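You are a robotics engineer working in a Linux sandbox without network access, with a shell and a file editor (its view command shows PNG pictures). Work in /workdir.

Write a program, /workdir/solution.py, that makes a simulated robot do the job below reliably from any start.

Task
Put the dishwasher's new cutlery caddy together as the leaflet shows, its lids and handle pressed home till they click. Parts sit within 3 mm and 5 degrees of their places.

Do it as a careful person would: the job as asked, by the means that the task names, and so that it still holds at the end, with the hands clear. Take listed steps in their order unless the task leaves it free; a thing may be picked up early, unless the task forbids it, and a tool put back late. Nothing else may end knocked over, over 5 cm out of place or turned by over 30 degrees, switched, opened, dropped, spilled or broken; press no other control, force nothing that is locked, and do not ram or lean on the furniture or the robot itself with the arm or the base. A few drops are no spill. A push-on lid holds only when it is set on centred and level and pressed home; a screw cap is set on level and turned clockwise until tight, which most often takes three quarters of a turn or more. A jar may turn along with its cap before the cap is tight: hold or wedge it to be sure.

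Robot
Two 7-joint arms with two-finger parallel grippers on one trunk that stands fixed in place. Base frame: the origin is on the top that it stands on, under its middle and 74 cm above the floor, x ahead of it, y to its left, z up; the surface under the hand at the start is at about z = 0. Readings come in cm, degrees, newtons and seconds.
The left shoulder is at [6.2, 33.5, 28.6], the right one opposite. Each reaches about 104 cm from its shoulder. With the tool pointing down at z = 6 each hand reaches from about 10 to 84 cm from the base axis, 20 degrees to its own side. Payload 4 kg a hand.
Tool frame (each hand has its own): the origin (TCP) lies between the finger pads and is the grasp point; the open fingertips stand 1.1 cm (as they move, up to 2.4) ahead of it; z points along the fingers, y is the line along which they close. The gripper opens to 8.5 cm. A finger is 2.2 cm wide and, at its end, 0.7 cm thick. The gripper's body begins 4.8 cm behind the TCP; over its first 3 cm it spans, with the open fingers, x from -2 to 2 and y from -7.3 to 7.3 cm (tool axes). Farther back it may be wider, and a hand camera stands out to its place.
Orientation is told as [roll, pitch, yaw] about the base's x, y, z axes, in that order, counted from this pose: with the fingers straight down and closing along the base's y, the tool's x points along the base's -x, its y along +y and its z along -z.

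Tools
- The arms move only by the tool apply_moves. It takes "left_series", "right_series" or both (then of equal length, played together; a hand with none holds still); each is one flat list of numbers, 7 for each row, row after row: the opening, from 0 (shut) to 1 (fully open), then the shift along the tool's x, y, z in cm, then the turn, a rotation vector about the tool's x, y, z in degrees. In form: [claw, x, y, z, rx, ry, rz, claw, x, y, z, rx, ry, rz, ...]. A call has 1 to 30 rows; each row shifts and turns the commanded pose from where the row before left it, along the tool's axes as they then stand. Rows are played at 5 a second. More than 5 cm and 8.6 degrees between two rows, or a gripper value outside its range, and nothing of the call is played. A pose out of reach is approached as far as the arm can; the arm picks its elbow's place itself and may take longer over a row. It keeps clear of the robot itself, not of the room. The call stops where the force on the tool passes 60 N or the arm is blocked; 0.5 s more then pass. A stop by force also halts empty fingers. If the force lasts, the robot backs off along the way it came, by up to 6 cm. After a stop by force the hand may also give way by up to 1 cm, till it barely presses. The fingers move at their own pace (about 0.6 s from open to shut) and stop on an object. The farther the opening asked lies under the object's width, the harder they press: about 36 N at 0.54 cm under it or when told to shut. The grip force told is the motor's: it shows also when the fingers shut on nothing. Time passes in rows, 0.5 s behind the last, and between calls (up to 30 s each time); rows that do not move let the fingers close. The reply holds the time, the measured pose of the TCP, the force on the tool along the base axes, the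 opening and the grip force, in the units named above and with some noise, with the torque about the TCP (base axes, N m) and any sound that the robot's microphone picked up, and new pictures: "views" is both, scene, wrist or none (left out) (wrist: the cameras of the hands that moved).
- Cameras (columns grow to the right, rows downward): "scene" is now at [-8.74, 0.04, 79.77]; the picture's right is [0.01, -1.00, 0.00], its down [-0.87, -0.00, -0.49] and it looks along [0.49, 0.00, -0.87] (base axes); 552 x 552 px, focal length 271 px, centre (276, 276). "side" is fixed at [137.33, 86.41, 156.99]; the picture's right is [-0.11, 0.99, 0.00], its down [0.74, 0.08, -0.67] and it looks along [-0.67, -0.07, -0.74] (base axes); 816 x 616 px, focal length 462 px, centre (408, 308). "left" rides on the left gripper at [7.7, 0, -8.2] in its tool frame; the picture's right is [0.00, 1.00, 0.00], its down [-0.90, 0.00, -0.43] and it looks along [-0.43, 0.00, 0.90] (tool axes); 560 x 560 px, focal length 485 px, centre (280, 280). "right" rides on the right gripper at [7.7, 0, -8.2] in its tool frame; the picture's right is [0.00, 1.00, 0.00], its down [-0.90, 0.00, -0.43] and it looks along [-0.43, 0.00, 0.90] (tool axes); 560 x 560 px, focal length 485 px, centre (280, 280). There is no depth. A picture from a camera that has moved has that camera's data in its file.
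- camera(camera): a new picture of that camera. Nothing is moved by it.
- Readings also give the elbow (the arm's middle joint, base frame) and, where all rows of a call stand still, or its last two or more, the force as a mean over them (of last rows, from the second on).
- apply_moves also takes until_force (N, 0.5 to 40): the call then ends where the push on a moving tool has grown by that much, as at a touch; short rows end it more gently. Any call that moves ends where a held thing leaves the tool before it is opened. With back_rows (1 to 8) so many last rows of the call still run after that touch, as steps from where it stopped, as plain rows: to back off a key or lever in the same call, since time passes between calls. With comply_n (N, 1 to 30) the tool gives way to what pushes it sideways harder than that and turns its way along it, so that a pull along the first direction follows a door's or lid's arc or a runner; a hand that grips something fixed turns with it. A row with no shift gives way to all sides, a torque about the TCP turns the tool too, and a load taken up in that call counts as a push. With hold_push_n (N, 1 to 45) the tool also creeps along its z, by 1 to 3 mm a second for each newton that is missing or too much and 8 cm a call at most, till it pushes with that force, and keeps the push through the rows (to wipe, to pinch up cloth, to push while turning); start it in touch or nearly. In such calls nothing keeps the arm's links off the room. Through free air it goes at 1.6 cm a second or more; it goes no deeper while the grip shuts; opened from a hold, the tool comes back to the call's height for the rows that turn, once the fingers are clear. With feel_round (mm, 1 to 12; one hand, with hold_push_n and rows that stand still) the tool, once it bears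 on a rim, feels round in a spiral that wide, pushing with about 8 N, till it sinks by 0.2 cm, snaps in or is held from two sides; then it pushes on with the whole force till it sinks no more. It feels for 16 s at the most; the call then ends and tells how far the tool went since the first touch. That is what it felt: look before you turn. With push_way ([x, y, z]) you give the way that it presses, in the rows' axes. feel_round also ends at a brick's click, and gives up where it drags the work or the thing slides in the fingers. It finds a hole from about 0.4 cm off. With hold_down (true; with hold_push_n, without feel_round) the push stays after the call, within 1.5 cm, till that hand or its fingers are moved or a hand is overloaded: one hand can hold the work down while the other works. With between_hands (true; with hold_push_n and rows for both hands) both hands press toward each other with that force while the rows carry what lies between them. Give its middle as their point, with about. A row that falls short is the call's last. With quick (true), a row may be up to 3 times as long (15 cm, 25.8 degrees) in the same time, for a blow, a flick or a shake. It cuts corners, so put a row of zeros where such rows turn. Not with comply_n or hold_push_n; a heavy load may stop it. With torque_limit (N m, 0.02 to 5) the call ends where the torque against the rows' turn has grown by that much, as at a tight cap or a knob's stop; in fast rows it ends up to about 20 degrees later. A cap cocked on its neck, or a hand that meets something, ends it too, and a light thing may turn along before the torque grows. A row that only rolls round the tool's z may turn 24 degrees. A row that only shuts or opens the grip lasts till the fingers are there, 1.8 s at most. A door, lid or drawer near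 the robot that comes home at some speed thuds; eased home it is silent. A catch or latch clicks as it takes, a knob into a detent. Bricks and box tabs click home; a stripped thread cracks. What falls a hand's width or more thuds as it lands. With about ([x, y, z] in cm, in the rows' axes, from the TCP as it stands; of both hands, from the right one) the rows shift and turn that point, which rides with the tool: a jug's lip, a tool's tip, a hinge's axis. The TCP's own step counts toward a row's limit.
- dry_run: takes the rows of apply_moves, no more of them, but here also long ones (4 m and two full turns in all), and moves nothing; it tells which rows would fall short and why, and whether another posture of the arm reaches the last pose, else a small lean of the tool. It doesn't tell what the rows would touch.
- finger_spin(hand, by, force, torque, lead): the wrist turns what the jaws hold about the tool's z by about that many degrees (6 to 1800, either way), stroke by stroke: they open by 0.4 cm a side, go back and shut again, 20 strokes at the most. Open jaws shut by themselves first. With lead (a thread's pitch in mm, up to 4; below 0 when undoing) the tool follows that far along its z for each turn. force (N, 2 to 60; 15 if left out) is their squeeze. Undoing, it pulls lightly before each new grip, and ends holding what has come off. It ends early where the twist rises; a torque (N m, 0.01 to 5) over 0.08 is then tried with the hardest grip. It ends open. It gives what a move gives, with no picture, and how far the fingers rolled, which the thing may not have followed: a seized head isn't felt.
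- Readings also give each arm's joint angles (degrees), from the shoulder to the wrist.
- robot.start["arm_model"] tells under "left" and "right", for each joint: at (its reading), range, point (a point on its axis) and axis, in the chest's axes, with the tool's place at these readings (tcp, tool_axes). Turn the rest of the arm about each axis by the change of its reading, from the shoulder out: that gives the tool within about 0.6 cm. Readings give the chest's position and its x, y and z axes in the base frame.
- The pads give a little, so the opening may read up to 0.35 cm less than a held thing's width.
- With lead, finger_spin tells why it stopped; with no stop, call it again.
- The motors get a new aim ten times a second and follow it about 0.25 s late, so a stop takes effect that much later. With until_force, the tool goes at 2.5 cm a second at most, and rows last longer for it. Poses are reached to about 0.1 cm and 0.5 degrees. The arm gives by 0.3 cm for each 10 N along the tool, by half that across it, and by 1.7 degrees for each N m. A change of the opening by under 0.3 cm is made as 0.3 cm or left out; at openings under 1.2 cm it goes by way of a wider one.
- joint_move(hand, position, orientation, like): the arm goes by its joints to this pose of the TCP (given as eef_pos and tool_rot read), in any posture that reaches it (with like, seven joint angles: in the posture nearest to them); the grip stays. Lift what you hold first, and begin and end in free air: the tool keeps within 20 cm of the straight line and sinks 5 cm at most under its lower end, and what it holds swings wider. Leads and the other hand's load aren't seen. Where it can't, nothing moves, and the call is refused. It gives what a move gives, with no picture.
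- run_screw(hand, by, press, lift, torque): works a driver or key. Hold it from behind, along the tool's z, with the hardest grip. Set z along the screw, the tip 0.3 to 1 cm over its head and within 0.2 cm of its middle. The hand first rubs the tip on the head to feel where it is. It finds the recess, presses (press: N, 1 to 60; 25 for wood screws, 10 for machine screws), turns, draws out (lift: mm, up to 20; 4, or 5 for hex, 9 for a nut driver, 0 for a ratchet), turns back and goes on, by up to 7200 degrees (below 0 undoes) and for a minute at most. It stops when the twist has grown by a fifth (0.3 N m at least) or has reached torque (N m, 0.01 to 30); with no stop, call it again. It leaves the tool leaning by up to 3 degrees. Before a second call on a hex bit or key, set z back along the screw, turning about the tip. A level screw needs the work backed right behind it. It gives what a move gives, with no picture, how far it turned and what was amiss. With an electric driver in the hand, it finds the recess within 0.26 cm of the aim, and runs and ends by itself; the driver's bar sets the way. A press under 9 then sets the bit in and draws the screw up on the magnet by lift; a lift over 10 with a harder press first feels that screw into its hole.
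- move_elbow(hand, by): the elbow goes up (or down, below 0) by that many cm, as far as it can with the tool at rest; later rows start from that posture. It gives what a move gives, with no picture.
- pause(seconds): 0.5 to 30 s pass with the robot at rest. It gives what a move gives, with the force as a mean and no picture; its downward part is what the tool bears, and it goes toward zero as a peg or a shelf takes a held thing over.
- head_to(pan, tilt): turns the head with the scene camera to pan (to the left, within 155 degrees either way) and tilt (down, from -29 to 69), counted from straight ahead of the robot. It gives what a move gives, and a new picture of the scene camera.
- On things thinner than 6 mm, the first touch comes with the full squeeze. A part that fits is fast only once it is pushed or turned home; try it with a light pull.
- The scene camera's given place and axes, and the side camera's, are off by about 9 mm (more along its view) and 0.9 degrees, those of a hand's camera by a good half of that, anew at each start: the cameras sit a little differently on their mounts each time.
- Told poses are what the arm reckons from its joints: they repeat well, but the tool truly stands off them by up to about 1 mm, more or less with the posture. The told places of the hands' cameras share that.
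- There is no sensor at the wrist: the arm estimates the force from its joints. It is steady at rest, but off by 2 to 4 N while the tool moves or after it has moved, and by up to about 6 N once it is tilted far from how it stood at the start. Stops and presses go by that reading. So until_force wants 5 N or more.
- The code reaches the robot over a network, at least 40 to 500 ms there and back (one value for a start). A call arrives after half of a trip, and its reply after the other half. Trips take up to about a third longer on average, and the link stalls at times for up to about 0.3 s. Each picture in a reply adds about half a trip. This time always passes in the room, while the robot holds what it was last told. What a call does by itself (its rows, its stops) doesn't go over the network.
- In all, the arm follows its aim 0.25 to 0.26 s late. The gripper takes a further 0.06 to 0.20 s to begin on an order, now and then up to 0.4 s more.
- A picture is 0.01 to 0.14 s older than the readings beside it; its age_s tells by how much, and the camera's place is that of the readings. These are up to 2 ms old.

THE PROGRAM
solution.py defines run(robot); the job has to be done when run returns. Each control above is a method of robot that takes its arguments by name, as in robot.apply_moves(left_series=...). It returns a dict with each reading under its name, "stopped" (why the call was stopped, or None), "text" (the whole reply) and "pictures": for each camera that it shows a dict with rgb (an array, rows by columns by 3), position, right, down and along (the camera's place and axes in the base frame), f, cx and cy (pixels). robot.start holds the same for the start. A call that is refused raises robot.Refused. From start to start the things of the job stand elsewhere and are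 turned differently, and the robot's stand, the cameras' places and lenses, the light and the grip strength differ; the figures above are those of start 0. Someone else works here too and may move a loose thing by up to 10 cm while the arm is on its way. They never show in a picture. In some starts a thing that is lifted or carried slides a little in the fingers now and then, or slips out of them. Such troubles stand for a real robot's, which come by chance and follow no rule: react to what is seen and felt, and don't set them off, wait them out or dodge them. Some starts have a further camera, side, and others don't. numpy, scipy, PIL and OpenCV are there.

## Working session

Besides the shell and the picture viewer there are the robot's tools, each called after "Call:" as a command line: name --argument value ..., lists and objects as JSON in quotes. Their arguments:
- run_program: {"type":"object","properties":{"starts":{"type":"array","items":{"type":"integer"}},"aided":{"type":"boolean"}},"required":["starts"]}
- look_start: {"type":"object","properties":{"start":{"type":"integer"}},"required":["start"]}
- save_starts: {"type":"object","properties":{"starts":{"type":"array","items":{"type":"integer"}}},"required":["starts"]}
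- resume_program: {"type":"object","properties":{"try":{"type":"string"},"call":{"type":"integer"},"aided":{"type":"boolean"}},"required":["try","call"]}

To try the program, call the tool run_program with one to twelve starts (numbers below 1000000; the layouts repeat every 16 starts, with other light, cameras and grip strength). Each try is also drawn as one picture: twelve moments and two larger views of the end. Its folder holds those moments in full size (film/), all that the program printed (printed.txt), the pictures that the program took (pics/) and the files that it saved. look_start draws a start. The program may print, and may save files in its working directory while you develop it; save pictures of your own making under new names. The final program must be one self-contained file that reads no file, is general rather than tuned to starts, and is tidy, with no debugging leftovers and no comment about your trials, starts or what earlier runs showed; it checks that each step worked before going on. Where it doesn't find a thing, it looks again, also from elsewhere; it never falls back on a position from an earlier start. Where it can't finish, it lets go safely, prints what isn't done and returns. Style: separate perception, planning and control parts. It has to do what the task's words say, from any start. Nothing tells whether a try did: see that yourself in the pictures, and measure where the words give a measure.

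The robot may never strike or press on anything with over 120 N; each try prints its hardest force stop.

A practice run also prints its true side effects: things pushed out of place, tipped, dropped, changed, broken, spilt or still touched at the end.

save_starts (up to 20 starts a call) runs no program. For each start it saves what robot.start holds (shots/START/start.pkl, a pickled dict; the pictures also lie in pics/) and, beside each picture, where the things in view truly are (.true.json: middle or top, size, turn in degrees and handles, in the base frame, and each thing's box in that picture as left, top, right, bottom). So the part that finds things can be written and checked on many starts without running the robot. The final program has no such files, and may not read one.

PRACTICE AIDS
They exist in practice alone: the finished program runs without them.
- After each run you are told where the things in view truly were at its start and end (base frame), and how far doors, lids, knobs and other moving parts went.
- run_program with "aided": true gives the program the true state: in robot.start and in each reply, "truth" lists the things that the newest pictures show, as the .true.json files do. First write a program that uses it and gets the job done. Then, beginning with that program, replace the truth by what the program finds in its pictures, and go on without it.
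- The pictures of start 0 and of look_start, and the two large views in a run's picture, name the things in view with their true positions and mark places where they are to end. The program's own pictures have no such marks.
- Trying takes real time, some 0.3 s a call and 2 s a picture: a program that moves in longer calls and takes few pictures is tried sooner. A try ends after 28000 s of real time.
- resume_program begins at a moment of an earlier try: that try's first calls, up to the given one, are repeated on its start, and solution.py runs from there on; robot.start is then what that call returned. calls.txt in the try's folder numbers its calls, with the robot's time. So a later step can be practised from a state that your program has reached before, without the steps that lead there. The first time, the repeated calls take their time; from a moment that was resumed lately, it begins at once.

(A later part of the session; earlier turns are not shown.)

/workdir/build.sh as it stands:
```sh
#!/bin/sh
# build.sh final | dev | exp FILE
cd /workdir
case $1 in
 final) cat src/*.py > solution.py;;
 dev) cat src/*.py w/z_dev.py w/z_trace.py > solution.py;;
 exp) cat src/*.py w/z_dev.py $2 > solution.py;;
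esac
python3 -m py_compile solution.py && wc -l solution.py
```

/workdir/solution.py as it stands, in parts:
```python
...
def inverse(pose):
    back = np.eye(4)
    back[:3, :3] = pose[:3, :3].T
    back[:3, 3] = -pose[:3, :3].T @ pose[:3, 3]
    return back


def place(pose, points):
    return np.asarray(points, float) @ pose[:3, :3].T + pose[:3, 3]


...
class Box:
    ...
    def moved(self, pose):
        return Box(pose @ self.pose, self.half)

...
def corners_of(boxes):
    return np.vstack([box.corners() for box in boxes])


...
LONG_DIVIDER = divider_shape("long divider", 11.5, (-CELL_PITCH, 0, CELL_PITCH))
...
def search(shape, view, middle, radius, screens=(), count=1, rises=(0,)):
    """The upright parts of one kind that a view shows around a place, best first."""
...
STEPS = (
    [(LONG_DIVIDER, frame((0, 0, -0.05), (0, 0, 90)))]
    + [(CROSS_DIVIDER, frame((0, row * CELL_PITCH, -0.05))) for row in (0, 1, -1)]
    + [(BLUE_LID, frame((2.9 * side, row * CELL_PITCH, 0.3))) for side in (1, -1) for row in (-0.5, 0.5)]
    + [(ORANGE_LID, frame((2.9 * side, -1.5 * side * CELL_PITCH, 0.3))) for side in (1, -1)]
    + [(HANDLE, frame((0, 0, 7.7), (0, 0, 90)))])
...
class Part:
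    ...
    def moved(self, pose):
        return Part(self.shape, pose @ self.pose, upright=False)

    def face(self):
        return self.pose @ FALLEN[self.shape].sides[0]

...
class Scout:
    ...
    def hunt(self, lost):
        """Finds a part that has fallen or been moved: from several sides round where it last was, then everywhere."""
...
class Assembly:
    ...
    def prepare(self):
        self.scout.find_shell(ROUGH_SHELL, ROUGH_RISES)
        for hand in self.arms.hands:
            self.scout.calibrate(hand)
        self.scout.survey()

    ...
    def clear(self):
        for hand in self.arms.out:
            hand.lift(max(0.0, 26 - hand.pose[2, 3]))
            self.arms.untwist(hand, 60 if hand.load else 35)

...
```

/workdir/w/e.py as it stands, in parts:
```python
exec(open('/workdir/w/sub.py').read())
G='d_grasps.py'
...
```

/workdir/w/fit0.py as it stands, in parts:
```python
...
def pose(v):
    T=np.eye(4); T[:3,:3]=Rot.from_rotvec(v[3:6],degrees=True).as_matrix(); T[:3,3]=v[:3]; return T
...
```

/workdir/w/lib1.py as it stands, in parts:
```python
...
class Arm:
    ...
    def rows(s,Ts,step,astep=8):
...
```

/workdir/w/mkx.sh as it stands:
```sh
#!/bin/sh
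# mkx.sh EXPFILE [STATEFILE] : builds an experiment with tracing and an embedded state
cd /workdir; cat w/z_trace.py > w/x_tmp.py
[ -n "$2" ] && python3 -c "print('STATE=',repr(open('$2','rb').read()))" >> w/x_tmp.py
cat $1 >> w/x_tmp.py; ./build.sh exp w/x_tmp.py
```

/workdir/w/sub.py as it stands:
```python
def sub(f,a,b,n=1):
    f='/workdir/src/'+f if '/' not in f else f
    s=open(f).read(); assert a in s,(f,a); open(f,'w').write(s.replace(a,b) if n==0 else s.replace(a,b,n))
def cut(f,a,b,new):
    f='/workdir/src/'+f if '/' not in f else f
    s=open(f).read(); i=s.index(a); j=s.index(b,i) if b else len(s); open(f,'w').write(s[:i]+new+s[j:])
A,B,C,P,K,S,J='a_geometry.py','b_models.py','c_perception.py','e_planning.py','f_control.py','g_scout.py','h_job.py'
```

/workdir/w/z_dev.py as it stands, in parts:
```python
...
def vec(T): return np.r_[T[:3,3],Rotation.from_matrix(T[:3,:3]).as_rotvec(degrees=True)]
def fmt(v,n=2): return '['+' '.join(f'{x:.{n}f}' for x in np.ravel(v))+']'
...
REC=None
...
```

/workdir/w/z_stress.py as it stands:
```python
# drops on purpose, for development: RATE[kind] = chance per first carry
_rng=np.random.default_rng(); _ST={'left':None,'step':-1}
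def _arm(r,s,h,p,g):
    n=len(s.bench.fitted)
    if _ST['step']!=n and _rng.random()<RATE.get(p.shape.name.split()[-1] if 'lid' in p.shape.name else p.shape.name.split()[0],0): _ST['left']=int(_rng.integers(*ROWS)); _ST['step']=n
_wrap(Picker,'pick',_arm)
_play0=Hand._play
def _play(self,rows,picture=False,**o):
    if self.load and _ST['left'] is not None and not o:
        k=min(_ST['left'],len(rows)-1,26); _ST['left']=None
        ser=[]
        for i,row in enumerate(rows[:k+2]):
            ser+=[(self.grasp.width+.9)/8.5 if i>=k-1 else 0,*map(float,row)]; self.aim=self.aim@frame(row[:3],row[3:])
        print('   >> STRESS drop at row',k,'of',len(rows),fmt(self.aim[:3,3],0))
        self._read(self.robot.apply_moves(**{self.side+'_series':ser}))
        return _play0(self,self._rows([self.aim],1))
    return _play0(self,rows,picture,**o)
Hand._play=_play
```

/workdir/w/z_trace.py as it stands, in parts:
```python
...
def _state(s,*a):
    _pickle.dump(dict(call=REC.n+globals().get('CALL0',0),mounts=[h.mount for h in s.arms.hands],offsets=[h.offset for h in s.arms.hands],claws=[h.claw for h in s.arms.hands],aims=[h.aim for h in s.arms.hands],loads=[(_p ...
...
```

View /workdir/w/a.png

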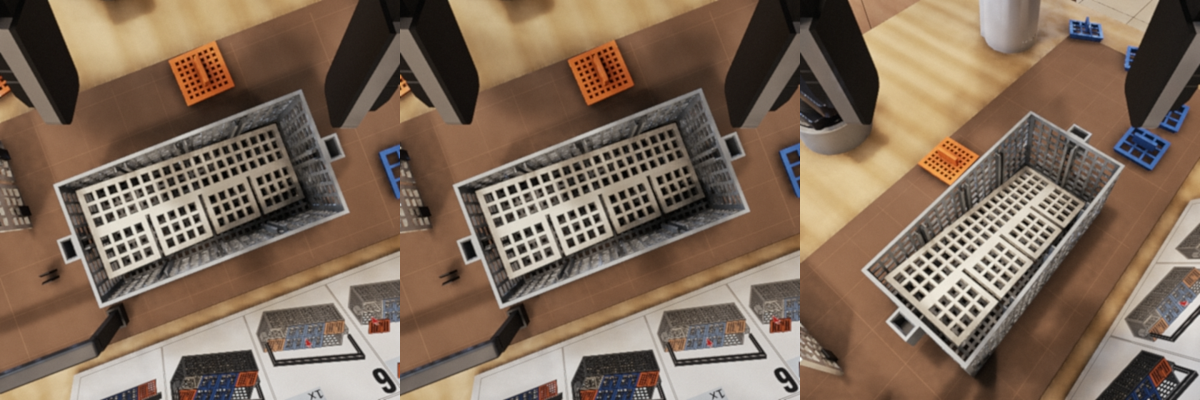

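```bash
cd /workdir; cat w/rs.py; cat > w/x_a.py <<'E'
def experiment(robot):
    a=Assembly(robot); a.prepare()
    p=a.scout.hunt(Part(LONG_DIVIDER,a.bench.shell.pose@STEPS[0][1]))
    a.clear(); _state(a); print('state',REC.n,fmt(vec(inverse(a.bench.shell.pose)@p.face())))
    print(corners_of(p.moved(inverse(a.bench.shell.pose)).shape.solids).shape, place(inverse(a.bench.shell.pose)@p.pose,corners_of(LONG_DIVIDER.solids)))
    print([t for t in REC.truth if 'long' in t['name'] or 'shell' in t['name']])
E
cat src/*.py w/z_dev.py w/z_trace.py w/x_a.py > solution.py
```

```text
# rs.py RUN:CALL[:steps[:w]] ... : one experiment that carries on from any of these saved states (w = begin with work, not review)
import sys,glob,pickle,os
S={}
for a in sys.argv[1:]:
    run,call,steps,mode=(a.split(':')+['1','r'][len(a.split(':'))-2:])
    d=glob.glob(f'/workdir/runs/{run}*')[0]; raw=open(f'{d}/state{call}.pkl','rb').read(); L=pickle.load(open(d+'/log.pkl','rb'))
    k=int(call)
    while 'left_eef_pos' not in L[k][2]: k-=1
    r=L[k][2]; S[(r['t'],*r['left_eef_pos'],*r['right_eef_pos'])]=(raw,int(steps),mode=='r')
    print('resume',os.path.basename(d),'call',pickle.loads(raw)['call'])
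open('/workdir/w/x_r.py','w').write(f'''STATES={S!r}
def experiment(robot):
    r=robot.start; key=min(STATES,key=lambda k:np.abs(np.subtract(k,(r['t'],*r['left_eef_pos'],*r['right_eef_pos']))).sum()); raw,steps,review=STATES[key]
    carry_on(restore(robot,raw),steps,review)
''')
if os.environ.get('RATE'): open('/workdir/w/x_r.py','a').write(f"RATE={os.environ['RATE']}; ROWS={os.environ.get('ROWS','(2,14)')}\n"+open('/workdir/w/z_stress.py').read())
os.system('/workdir/w/mkx.sh /workdir/w/x_r.py')
```

Call:
resume_program --try "039_start68" --call 68 --aided true

```text
start 68: the program ran to its end; ended at 512 s after 128 calls; force stops 0; side effects: none; picture: runs/040_start68/film.png
truly, at the start (base frame, cm): long divider middle [32.8, -28.0, 5.3], turned -90.0 degrees; cross divider middle [21.5, -28.8, 5.3], turned -90.0 degrees; cross divider middle [21.5, -19.3, 5.3], turned -90.0 degrees; cross divider middle [21.5, -37.8, 5.3], turned -90.0 degrees; blue grid lid middle [27.7, 40.5, 2.0], turned -156.0 degrees; blue grid lid middle [15.8, 41.8, 1.7], turned -148.0 degrees; blue grid lid middle [35.4, 31.9, 2.0], turned 7.0 degrees; blue grid lid middle [36.0, 24.0, 2.0], turned -90.0 degrees; orange grid lid middle [17.4, 5.4, 2.0], turned -88.0 degrees; orange grid lid middle [8.1, -17.0, 1.2], turned 14.0 degrees; caddy handle middle [40.0, -26.0, 5.9], turned -90.0 degrees; caddy leaflet middle [54.5, 0.0, 13.3], turned -90.0 degrees; cutlery caddy shell middle [31.0, 0.0, 5.6], turned -90.0 degrees; brown parts board middle [28.5, 0.0, 1.5], turned -90.0 degrees
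truly, at the end (base frame, cm): long divider middle [30.4, 0.2, 4.5], turned -90.0 degrees; cross divider middle [21.5, -28.8, 5.3], turned -90.0 degrees; cross divider middle [21.5, -19.3, 5.3], turned -90.0 degrees; cross divider middle [21.5, -37.8, 5.3], turned -90.0 degrees; blue grid lid middle [27.7, 40.5, 2.0], turned -156.0 degrees; blue grid lid middle [15.8, 41.8, 1.7], turned -148.0 degrees; blue grid lid middle [35.4, 31.9, 2.0], turned 7.0 degrees; blue grid lid middle [36.0, 24.0, 2.0], turned -90.0 degrees; orange grid lid middle [17.4, 5.4, 2.0], turned -88.0 degrees; orange grid lid middle [8.1, -17.0, 1.2], turned 14.0 degrees; caddy handle middle [40.0, -26.0, 5.9], turned -90.0 degrees; cutlery caddy shell middle [31.0, 0.2, 5.6], turned -90.0 degrees; caddy leaflet middle [54.5, 0.0, 13.3], turned -90.0 degrees; brown parts board middle [28.5, 0.0, 1.5], turned -90.0 degrees; teal t-shirt middle [26.1, -56.7, 3.2], its own corners (two of the hem, then the upper outer ends) [[26.5, -64.6, 0.1], [25.7, -57.4, 0.1], [35.9, -51.8, 0.1], [18.4, -62.2, 0.1]], the middle of its top edge [28.3, -48.3, 0.5], 21% lying open
calls 128 real 333 cpu 72
```

```bash
cd /workdir; ls runs/040_start68 | head; tail -22 runs/040_start68/trace.txt | cut -c1-420
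```

```text
calls.txt
film
film.png
log.pkl
pics
printed.txt
solution.py
state128.pkl
trace.txt
      #82 refine cross divider 0.96/118 at[21.52 -37.73 9.90] h-0.1 t1.8
      #82 refine handle 0.83/174 at[40.04 -26.06 10.99] h-90.1 t1.3
   untwist right [-84.5, 4.3, -12.5, 116.5, -17.7, 89.8, 151.6]
      #85 refine handle 0.70/180 at[39.98 -25.97 11.02] h-90.0 t0.9
   survey # 85 [('blu', '[36 24 2]'), ('blu', '[35 32 2]'), ('blu', '[28 41 2]'), ('blu', '[16 42 1]'), ('ora', '[17 5 2]'), ('ora', '[8 -17 1]'), ('cro', '[21 -29 10]'), ('cro', '[21 -19 10]'), ('cro', '[21 -38 10]'), ('han', '[40 -26 11]')]
      #90 refine long divider 0.69/212 at[42.22 3.90 9.90] h90.0 t0.3
      #90 refine long divider 0.72/200 at[42.22 -2.14 9.90] h90.0 t0.3
      #96 refine long divider 0.46/212 at[43.61 -1.05 9.90] h89.9 t5.9
   >> #104 locate[hunt] of 0 none
   >> #117 locate[hunt] of 3092 0.66/1878 mid[30.44 0.13 4.59] h90 t90 | true [30.4, 0.2, 4.5] yaw -90.0 tilt 90
   >> #127 locate[study] of 3368 0.70/3201 mid[30.44 0.14 4.59] h90 t90 | true [30.4, 0.2, 4.5] yaw -90.0 tilt 90
   >> hunted # 127 fallen mid[30.44 0.14 4.59] h90 t90 | true [30.4, 0.2, 4.5] yaw -90.0 tilt 90
state 128 [-0.56 -0.05 -5.99 118.33 118.85 -16.37]
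(8, 3) [[ -5.07 -11.13  -2.84]
 [  4.03 -11.08  -2.8 ]
 [ -5.07 -11.02  -2.46]
 [  4.03 -10.97  -2.42]
 [ -5.15  10.98  -9.18]
 [  3.95  11.03  -9.14]
 [ -5.15  11.09  -8.8 ]
 [  3.95  11.14  -8.76]]
[{'name': 'long divider', 'centre': [30.4, 0.2, 4.5], 'size': [23.0, 0.4, 9.1], 'yaw': -90.0, 'tilt': 90, 'foot_top_z': [1.2, 7.9]}, {'name': 'cutlery caddy shell', 'centre': [31.0, 0.2, 5.6], 'size': [26.7, 11.8, 9.5], 'yaw': -90.0, 'tilt': 0, 'foot_top_z': [0.8, 10.3]}]
```

```bash
cd /workdir; cat > w/t22.py <<'E'
import re,glob,os
n=0
for d in sorted(glob.glob('/workdir/runs/0*')):
    r=int(os.path.basename(d)[:3])
    if r<16 or not os.path.exists(d+'/solution.py'): continue
    src=open(d+'/solution.py').read()
    if 'RATE' in src or 'def experiment' in src: continue
    f=d+'/trace.txt' if os.path.exists(d+'/trace.txt') else d+'/printed.txt'
    T=open(f).read().split('\n'); n+=1; ev=[]
    for i,l in enumerate(T):
        if l.startswith('Trouble') and 'slipped' in l:
            h=next((x for x in T[i:i+60] if 'hunted' in x),'')
            m=re.search(r'(upright|fallen).*true (\[.*?\]).*tilt (\d+)',h)
            ev.append(l.split('the ')[1].split(' slip')[0]+(' '+m.group(1)[0]+m.group(2).replace(' ','')+'t'+m.group(3) if m else ''))
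    if ev: print(os.path.basename(d),'; '.join(ev))
print(n,'natural runs')
E
python3 w/t22.py; cat w/z_stress.py w/stress.sh w/mkx.sh
```

```text
016_start18 cross divider
017_start17 blue lid
017_start23 cross divider
017_start25 cross divider
023_start31 orange lid
028_start47 long divider
029_start35 cross divider f[35.9,-28.0,3.0]t114; cross divider f[32.4,-30.5,3.0]t65
029_start47 cross divider u[26.6,-19.3,5.3]t4; handle f[47.9,-44.5,1.2]t92; handle f[36.2,-1.8,8.5]t11
034_start39 orange lid u[25.0,-8.5,2.0]t0
036_start42 long divider f[34.2,-10.4,8.1]t64; orange lid u[24.5,-8.9,2.0]t0
036_start44 orange lid u[22.7,-11.8,2.0]t0
036_start51 long divider u[37.9,-38.1,5.3]t2; blue lid u[42.3,28.8,2.0]t0
037_start50 cross divider f[26.7,-14.5,6.3]t90
037_start53 blue lid u[42.1,19.9,2.0]t0
037_start54 cross divider f[36.0,-17.7,10.5]t90; orange lid u[19.7,-19.8,2.0]t0
038_start56 blue lid u[31.8,38.5,2.0]t0
038_start58 blue lid u[42.5,18.4,2.0]t0
039_start65 blue lid
039_start68 long divider
039_start72 handle
67 natural runs
# drops on purpose, for development: RATE[kind] = chance per first carry
_rng=np.random.default_rng(); _ST={'left':None,'step':-1}
def _arm(r,s,h,p,g):
    n=len(s.bench.fitted)
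    if _ST['step']!=n and _rng.random()<RATE.get(p.shape.name.split()[-1] if 'lid' in p.shape.name else p.shape.name.split()[0],0): _ST['left']=int(_rng.integers(*ROWS)); _ST['step']=n
_wrap(Picker,'pick',_arm)
_play0=Hand._play
def _play(self,rows,picture=False,**o):
    if self.load and _ST['left'] is not None and not o:
        k=min(_ST['left'],len(rows)-1,26); _ST['left']=None
        ser=[]
        for i,row in enumerate(rows[:k+2]):
            ser+=[(self.grasp.width+.9)/8.5 if i>=k-1 else 0,*map(float,row)]; self.aim=self.aim@frame(row[:3],row[3:])
        print('   >> STRESS drop at row',k,'of',len(rows),fmt(self.aim[:3,3],0))
        self._read(self.robot.apply_moves(**{self.side+'_series':ser}))
        return _play0(self,self._rows([self.aim],1))
    return _play0(self,rows,picture,**o)
Hand._play=_play
#!/bin/sh
# stress.sh 'dict(cross=.5,...)' '(0,12)'
cd /workdir; (cat w/z_trace.py; echo "RATE=$1; ROWS=${2:-(0,12)}"; cat w/z_stress.py) > w/x_tmp.py; ./build.sh exp w/x_tmp.py
#!/bin/sh
# mkx.sh EXPFILE [STATEFILE] : builds an experiment with tracing and an embedded state
cd /workdir; cat w/z_trace.py > w/x_tmp.py
[ -n "$2" ] && python3 -c "print('STATE=',repr(open('$2','rb').read()))" >> w/x_tmp.py
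cat $1 >> w/x_tmp.py; ./build.sh exp w/x_tmp.py
```

```bash
cd /workdir
python3 - <<'E'
exec(open('/workdir/w/sub.py').read())
sub('/workdir/w/z_stress.py',"        k=min(_ST['left'],len(rows)-1,26); _ST['left']=None\n","""        k=_ST['left']; _ST['left']=None; k=min(k,len(rows)-1) if k>=0 else max(2,len(rows)+k)
        if k>24: _play0(self,rows[:k-12]); rows=rows[k-12:]; k=12
""")
E
w/stress.sh 'dict(cross=.25,long=0,lid=.5,handle=.7)' '(-7,-2)'
```

```text
2319 solution.py
```

Call:
run_program --starts '[1,2,4,5,6,7,9,10]' --aided true

```text
start 1: the program ran to its end; ended at 1087 s after 447 calls; force stops 0; side effects: none; picture: runs/041_start1/film.png
truly, at the start (base frame, cm): long divider middle [37.8, -28.0, 5.3], turned -90.0 degrees; cross divider middle [26.5, -28.8, 5.3], turned -90.0 degrees; cross divider middle [26.5, -19.3, 5.3], turned -90.0 degrees; cross divider middle [26.5, -37.8, 5.3], turned -90.0 degrees; blue grid lid middle [32.0, 34.5, 2.0], turned -90.0 degrees; blue grid lid middle [21.9, 37.3, 2.0], turned 178.0 degrees; blue grid lid middle [39.9, 38.5, 2.0], turned -112.0 degrees; blue grid lid middle [36.7, 25.8, 2.0], turned -98.0 degrees; orange grid lid middle [23.6, 6.6, 2.0], turned 127.0 degrees; orange grid lid middle [12.0, -10.9, 1.2], turned 132.0 degrees; caddy handle middle [45.0, -26.0, 5.9], turned -90.0 degrees; cutlery caddy shell middle [36.0, 0.0, 5.6], turned -90.0 degrees; caddy leaflet middle [59.4, 1.0, 13.3], turned -90.0 degrees; brown parts board middle [33.5, 0.0, 1.5], turned -90.0 degrees
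truly, at the end (base frame, cm): long divider middle [35.8, -0.2, 5.7], turned -89.0 degrees; cross divider middle [35.7, 5.7, 5.7], turned -89.0 degrees; cross divider middle [35.8, -0.2, 5.7], turned -89.0 degrees; cross divider middle [35.9, -6.1, 5.7], turned -89.0 degrees; blue grid lid middle [38.7, 2.8, 10.9], turned -89.0 degrees; blue grid lid middle [33.0, -3.2, 10.9], turned 91.0 degrees; blue grid lid middle [32.9, 2.7, 10.9], turned -89.0 degrees; blue grid lid middle [38.8, -3.1, 10.9], turned -89.0 degrees; orange grid lid middle [38.8, -9.0, 10.9], turned 91.0 degrees; orange grid lid middle [32.8, 8.6, 10.9], turned -89.0 degrees; caddy handle middle [35.8, -0.2, 12.9], turned -89.0 degrees; teal t-shirt middle [31.1, -56.7, 3.2], its own corners (two of the hem, then the upper outer ends) [[31.5, -64.6, 0.1], [30.7, -57.4, 0.1], [40.9, -51.8, 0.1], [23.4, -62.2, 0.1]], the middle of its top edge [33.3, -48.3, 0.5], 21% lying open
calls 447 real 1388 cpu 91

start 2: the program ran to its end; ended at 1359 s after 671 calls; force stops 0; side effects: none; picture: runs/041_start2/film.png
truly, at the start (base frame, cm): long divider middle [37.8, -23.0, 5.3], turned -90.0 degrees; cross divider middle [26.5, -23.8, 5.3], turned -90.0 degrees; cross divider middle [26.5, -14.3, 5.3], turned -90.0 degrees; cross divider middle [26.5, -32.8, 5.3], turned -90.0 degrees; blue grid lid middle [33.0, 30.3, 2.0], turned 113.0 degrees; blue grid lid middle [16.8, 42.6, 1.6], turned 98.0 degrees; blue grid lid middle [41.0, 39.5, 2.0], turned -90.0 degrees; blue grid lid middle [31.7, 43.9, 2.0], turned -12.0 degrees; orange grid lid middle [22.7, 7.5, 2.0], turned -90.0 degrees; orange grid lid middle [17.1, -7.1, 1.7], turned 143.0 degrees; caddy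 handle middle [45.0, -21.0, 5.9], turned -90.0 degrees; caddy leaflet middle [60.4, 6.2, 13.3], turned -90.0 degrees; cutlery caddy shell middle [36.0, 5.0, 5.6], turned -90.0 degrees; brown parts board middle [33.5, 5.0, 1.5], turned -90.0 degrees
truly, at the end (base frame, cm): long divider middle [35.9, 4.9, 5.7], turned -90.0 degrees; cross divider middle [35.9, 4.9, 5.7], turned -90.0 degrees; cross divider middle [35.9, -0.9, 5.7], turned 90.0 degrees; cross divider middle [35.9, 10.9, 5.7], turned -90.0 degrees; blue grid lid middle [38.8, 2.0, 10.9], turned 90.0 degrees; blue grid lid middle [33.0, 2.0, 10.9], turned 90.0 degrees; blue grid lid middle [38.8, 7.9, 10.9], turned -90.0 degrees; blue grid lid middle [33.0, 7.9, 10.9], turned -90.0 degrees; orange grid lid middle [38.7, -3.9, 10.9], turned 90.0 degrees; orange grid lid middle [33.0, 13.8, 10.9], turned 90.0 degrees; caddy handle middle [35.9, 4.9, 12.9], turned 90.0 degrees; teal t-shirt middle [31.0, -51.7, 3.0], its own corners (two of the hem, then the upper outer ends) [[31.5, -59.6, 0.1], [30.7, -52.4, 0.1], [40.9, -46.8, 0.1], [23.4, -57.2, 0.1]], the middle of its top edge [33.3, -43.3, 0.5], 21% lying open
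calls 671 real 2615 cpu 271

start 4: the program ran to its end; ended at 1354 s after 697 calls; force stops 0; side effects: none; picture: runs/041_start4/film.png
truly, at the start (base frame, cm): long divider middle [32.8, -28.0, 5.3], turned -90.0 degrees; cross divider middle [21.5, -28.8, 5.3], turned -90.0 degrees; cross divider middle [21.5, -19.3, 5.3], turned -90.0 degrees; cross divider middle [21.5, -37.8, 5.3], turned -90.0 degrees; blue grid lid middle [27.7, 40.5, 2.0], turned -156.0 degrees; blue grid lid middle [15.8, 41.8, 1.7], turned -148.0 degrees; blue grid lid middle [35.4, 31.9, 2.0], turned 7.0 degrees; blue grid lid middle [36.0, 24.0, 2.0], turned -90.0 degrees; orange grid lid middle [17.4, 5.4, 2.0], turned -88.0 degrees; orange grid lid middle [8.1, -17.0, 1.2], turned 14.0 degrees; caddy handle middle [40.0, -26.0, 5.9], turned -90.0 degrees; caddy leaflet middle [54.5, 0.0, 13.3], turned -90.0 degrees; cutlery caddy shell middle [31.0, 0.0, 5.6], turned -90.0 degrees; brown parts board middle [28.5, 0.0, 1.5], turned -90.0 degrees
truly, at the end (base frame, cm): long divider middle [31.2, 0.0, 5.7], turned -90.0 degrees; cross divider middle [31.1, 5.9, 5.7], turned -90.0 degrees; cross divider middle [31.2, 0.0, 5.7], turned -90.0 degrees; cross divider middle [31.1, -5.9, 5.7], turned -90.0 degrees; blue grid lid middle [34.1, 2.9, 10.9], turned -90.0 degrees; blue grid lid middle [28.3, -3.0, 10.9], turned 90.0 degrees; blue grid lid middle [34.1, -3.0, 10.9], turned 90.0 degrees; blue grid lid middle [28.3, 2.9, 10.9], turned -90.0 degrees; orange grid lid middle [29.2, -4.5, 12.2], turned -69.0 degrees; orange grid lid middle [8.1, -17.0, 1.2], turned 14.0 degrees; caddy handle middle [40.0, -26.0, 5.9], turned -90.0 degrees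; cutlery caddy shell middle [31.2, 0.0, 5.6], turned -90.0 degrees; caddy leaflet middle [54.5, 0.0, 13.3], turned -90.0 degrees; brown parts board middle [28.5, 0.0, 1.5], turned -90.0 degrees
EXC SystemExit('too long')
calls 698 real 1930 cpu 334

start 5: the program ran to its end; ended at 1244 s after 605 calls; force stops 0; side effects: none; picture: runs/041_start5/film.png
truly, at the start (base frame, cm): long divider middle [37.8, -23.0, 5.3], turned -90.0 degrees; cross divider middle [26.5, -23.8, 5.3], turned -90.0 degrees; cross divider middle [26.5, -14.3, 5.3], turned -90.0 degrees; cross divider middle [26.5, -32.8, 5.3], turned -90.0 degrees; blue grid lid middle [38.6, 47.2, 1.7], turned 93.0 degrees; blue grid lid middle [26.1, 46.4, 1.9], turned 22.0 degrees; blue grid lid middle [41.0, 39.5, 2.0], turned -90.0 degrees; blue grid lid middle [41.0, 29.0, 2.0], turned -90.0 degrees; orange grid lid middle [22.1, 10.4, 2.0], turned -18.0 degrees; orange grid lid middle [13.1, -11.2, 1.2], turned 111.0 degrees; caddy handle middle [45.0, -21.0, 5.9], turned -90.0 degrees; caddy leaflet middle [59.5, 5.0, 13.3], turned -90.0 degrees; cutlery caddy shell middle [36.0, 5.0, 5.6], turned -90.0 degrees; brown parts board middle [33.5, 5.0, 1.5], turned -90.0 degrees
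truly, at the end (base frame, cm): long divider middle [36.0, 5.0, 5.7], turned -90.0 degrees; cross divider middle [36.1, 10.9, 5.7], turned -90.0 degrees; cross divider middle [36.0, 5.0, 5.7], turned -90.0 degrees; cross divider middle [35.9, -0.9, 5.7], turned -90.0 degrees; blue grid lid middle [40.2, 15.9, 11.3], turned 91.0 degrees; blue grid lid middle [33.1, 2.1, 10.9], turned -90.0 degrees; blue grid lid middle [38.9, 7.9, 10.9], turned -90.0 degrees; blue grid lid middle [38.9, 2.0, 10.9], turned -90.0 degrees; orange grid lid middle [22.1, 10.4, 2.0], turned -18.0 degrees; orange grid lid middle [13.1, -11.2, 1.2], turned 111.0 degrees; caddy handle middle [45.0, -21.0, 5.9], turned -90.0 degrees; caddy leaflet middle [59.5, 5.0, 13.3], turned -90.0 degrees; cutlery caddy shell middle [36.0, 5.0, 5.6], turned -90.0 degrees; brown parts board middle [33.5, 5.0, 1.5], turned -90.0 degrees; teal t-shirt middle [31.1, -51.7, 3.2], its own corners (two of the hem, then the upper outer ends) [[31.5, -59.6, 0.1], [30.7, -52.4, 0.1], [40.9, -46.8, 0.1], [23.4, -57.2, 0.1]], the middle of its top edge [33.3, -43.3, 0.5], 21% lying open
EXC SystemExit('too long')
calls 606 real 1699 cpu 269

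start 6: the program ran to its end; ended at 820 s after 411 calls; force stops 0; side effects: none; picture: runs/041_start6/film.png
truly, at the start (base frame, cm): long divider middle [37.8, -38.0, 5.3], turned -90.0 degrees; cross divider middle [26.5, -38.8, 5.3], turned -90.0 degrees; cross divider middle [26.5, -29.3, 5.3], turned -90.0 degrees; cross divider middle [26.5, -47.8, 5.3], turned -90.0 degrees; blue grid lid middle [39.7, 22.3, 2.0], turned 81.0 degrees; blue grid lid middle [22.7, 31.8, 1.8], turned -45.0 degrees; blue grid lid middle [40.0, 31.6, 1.8], turned 10.0 degrees; blue grid lid middle [37.4, 13.9, 2.0], turned 165.0 degrees; orange grid lid middle [22.6, -0.7, 2.0], turned -144.0 degrees; orange grid lid middle [19.8, -19.8, 2.0], turned 148.0 degrees; caddy handle middle [45.0, -36.0, 5.9], turned -90.0 degrees; cutlery caddy shell middle [36.0, -10.0, 5.6], turned -90.0 degrees; caddy leaflet middle [60.2, -12.4, 13.3], turned -90.0 degrees; brown parts board middle [33.5, -10.0, 1.5], turned -90.0 degrees
truly, at the end (base frame, cm): long divider middle [36.0, -9.9, 5.7], turned 90.0 degrees; cross divider middle [36.0, -4.0, 5.7], turned -90.0 degrees; cross divider middle [36.0, -9.9, 5.7], turned -90.0 degrees; cross divider middle [36.1, -15.8, 5.7], turned -90.0 degrees; blue grid lid middle [39.0, -7.0, 10.9], turned 90.0 degrees; blue grid lid middle [33.2, -12.9, 10.9], turned -90.0 degrees; blue grid lid middle [33.2, -7.0, 10.9], turned 90.0 degrees; blue grid lid middle [39.0, -12.9, 10.9], turned -90.0 degrees; orange grid lid middle [33.2, -1.1, 10.9], turned 90.0 degrees; orange grid lid middle [39.0, -18.8, 10.9], turned 90.0 degrees; caddy handle middle [36.1, -9.9, 12.9], turned 90.0 degrees; teal t-shirt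 middle [31.1, -66.7, 3.2], its own corners (two of the hem, then the upper outer ends) [[31.5, -74.6, 0.1], [30.7, -67.4, 0.1], [40.9, -61.8, 0.1], [23.4, -72.2, 0.1]], the middle of its top edge [33.3, -58.3, 0.5], 21% lying open
calls 411 real 1158 cpu 90

start 7: the program ran to its end; ended at 928 s after 421 calls; force stops 0; side effects: none; picture: runs/041_start7/film.png
truly, at the start (base frame, cm): long divider middle [37.8, -23.0, 5.3], turned -90.0 degrees; cross divider middle [26.5, -23.8, 5.3], turned -90.0 degrees; cross divider middle [26.5, -14.3, 5.3], turned -90.0 degrees; cross divider middle [26.5, -32.8, 5.3], turned -90.0 degrees; blue grid lid middle [32.0, 39.5, 2.0], turned -90.0 degrees; blue grid lid middle [21.9, 44.8, 2.0], turned -40.0 degrees; blue grid lid middle [40.9, 41.7, 2.0], turned 45.0 degrees; blue grid lid middle [37.9, 28.8, 2.0], turned -132.0 degrees; orange grid lid middle [21.3, 10.4, 2.0], turned 148.0 degrees; orange grid lid middle [24.9, -8.5, 2.0], turned 161.0 degrees; caddy handle middle [45.0, -21.0, 5.9], turned -90.0 degrees; caddy leaflet middle [59.5, 5.0, 13.3], turned -90.0 degrees; cutlery caddy shell middle [36.0, 5.0, 5.6], turned -90.0 degrees; brown parts board middle [33.5, 5.0, 1.5], turned -90.0 degrees
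truly, at the end (base frame, cm): long divider middle [36.0, 5.0, 5.7], turned -90.0 degrees; cross divider middle [36.0, 10.9, 5.7], turned -90.0 degrees; cross divider middle [36.0, 5.0, 5.7], turned -90.0 degrees; cross divider middle [36.0, -0.9, 5.7], turned -90.0 degrees; blue grid lid middle [38.9, 8.0, 10.9], turned -90.0 degrees; blue grid lid middle [33.1, 8.0, 10.9], turned -90.0 degrees; blue grid lid middle [33.1, 2.1, 10.9], turned 90.0 degrees; blue grid lid middle [38.9, 2.1, 10.9], turned -90.0 degrees; orange grid lid middle [33.1, 13.9, 10.9], turned 90.0 degrees; orange grid lid middle [38.9, -3.8, 10.9], turned 90.0 degrees; caddy handle middle [36.0, 5.0, 12.9], turned -90.0 degrees; teal t-shirt middle [31.1, -51.7, 3.2], its own corners (two of the hem, then the upper outer ends) [[31.5, -59.6, 0.1], [30.7, -52.4, 0.1], [40.9, -46.8, 0.1], [23.4, -57.2, 0.1]], the middle of its top edge [33.3, -43.3, 0.5], 21% lying open
calls 421 real 1279 cpu 87

start 9: the program ran to its end; ended at 1559 s after 621 calls; force stops 0; side effects: none; picture: runs/041_start9/film.png
truly, at the start (base frame, cm): long divider middle [37.8, -28.0, 5.3], turned -90.0 degrees; cross divider middle [26.5, -28.8, 5.3], turned -90.0 degrees; cross divider middle [26.5, -19.3, 5.3], turned -90.0 degrees; cross divider middle [26.5, -37.8, 5.3], turned -90.0 degrees; blue grid lid middle [32.0, 34.5, 2.0], turned -90.0 degrees; blue grid lid middle [18.6, 38.0, 1.9], turned 82.0 degrees; blue grid lid middle [40.5, 41.5, 1.9], turned 166.0 degrees; blue grid lid middle [40.8, 28.5, 2.0], turned -113.0 degrees; orange grid lid middle [24.5, 10.2, 2.0], turned 134.0 degrees; orange grid lid middle [13.5, -12.2, 1.2], turned 13.0 degrees; caddy handle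 middle [45.0, -26.0, 5.9], turned -90.0 degrees; cutlery caddy shell middle [36.0, 0.0, 5.6], turned -90.0 degrees; caddy leaflet middle [60.0, -1.3, 13.3], turned -89.0 degrees; brown parts board middle [33.5, 0.0, 1.5], turned -90.0 degrees
truly, at the end (base frame, cm): long divider middle [35.1, 0.8, 5.7], turned -90.0 degrees; cross divider middle [35.1, 6.7, 5.7], turned -90.0 degrees; cross divider middle [35.1, 0.7, 5.7], turned -90.0 degrees; cross divider middle [35.2, -5.2, 5.7], turned -90.0 degrees; blue grid lid middle [38.0, 3.7, 10.9], turned 90.0 degrees; blue grid lid middle [32.2, -2.3, 10.9], turned -89.0 degrees; blue grid lid middle [32.2, 3.6, 10.9], turned 90.0 degrees; blue grid lid middle [38.0, -2.2, 10.9], turned -90.0 degrees; orange grid lid middle [38.1, -8.1, 10.9], turned -90.0 degrees; orange grid lid middle [32.1, 9.5, 10.9], turned -179.0 degrees; caddy handle middle [35.1, 0.7, 12.9], turned 90.0 degrees; teal t-shirt middle [31.1, -56.7, 3.2], its own corners (two of the hem, then the upper outer ends) [[31.5, -64.6, 0.1], [30.7, -57.4, 0.1], [40.9, -51.8, 0.1], [23.4, -62.2, 0.1]], the middle of its top edge [33.3, -48.3, 0.5], 21% lying open
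calls 621 real 2156 cpu 236

start 10: the program ran to its end; ended at 1328 s after 621 calls; force stops 0; side effects: cb lid2 is still touched; picture: runs/041_start10/film.png
truly, at the start (base frame, cm): long divider middle [37.8, -38.0, 5.3], turned -90.0 degrees; cross divider middle [26.5, -38.8, 5.3], turned -90.0 degrees; cross divider middle [26.5, -29.3, 5.3], turned -90.0 degrees; cross divider middle [26.5, -47.8, 5.3], turned -90.0 degrees; blue grid lid middle [32.2, 30.4, 2.0], turned 160.0 degrees; blue grid lid middle [23.1, 31.8, 1.8], turned -69.0 degrees; blue grid lid middle [41.0, 24.5, 2.0], turned -90.0 degrees; blue grid lid middle [36.2, 14.8, 2.0], turned 8.0 degrees; orange grid lid middle [24.6, -3.9, 2.0], turned 115.0 degrees; orange grid lid middle [16.4, -14.9, 1.6], turned -177.0 degrees; caddy handle middle [45.0, -36.0, 5.9], turned -90.0 degrees; caddy leaflet middle [60.3, -9.7, 13.3], turned -90.0 degrees; cutlery caddy shell middle [36.0, -10.0, 5.6], turned -90.0 degrees; brown parts board middle [33.5, -10.0, 1.5], turned -90.0 degrees
truly, at the end (base frame, cm): long divider middle [36.0, -10.0, 5.7], turned 90.0 degrees; cross divider middle [36.0, -4.1, 5.7], turned -90.0 degrees; cross divider middle [35.9, -10.0, 5.7], turned -90.0 degrees; cross divider middle [35.9, -15.9, 5.7], turned -90.0 degrees; blue grid lid middle [38.9, -7.1, 10.9], turned 90.0 degrees; blue grid lid middle [33.1, -13.0, 10.9], turned -90.0 degrees; blue grid lid middle [26.9, 16.0, 35.1], turned -173.0 degrees; blue grid lid middle [38.9, -13.0, 10.9], turned 90.0 degrees; orange grid lid middle [24.6, -3.9, 2.0], turned 115.0 degrees; orange grid lid middle [16.3, -14.9, 1.6], turned -177.0 degrees; caddy handle middle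 [45.0, -36.0, 5.9], turned -90.0 degrees; teal t-shirt middle [31.1, -66.7, 3.2], its own corners (two of the hem, then the upper outer ends) [[31.5, -74.6, 0.1], [30.7, -67.4, 0.1], [40.9, -61.8, 0.1], [23.4, -72.2, 0.1]], the middle of its top edge [33.3, -58.3, 0.5], 21% lying open; cutlery caddy shell middle [36.0, -10.0, 5.6], turned -90.0 degrees; brown parts board middle [33.5, -10.0, 1.5], turned -90.0 degrees
EXC SystemExit('too long')
calls 622 real 2018 cpu 215
```

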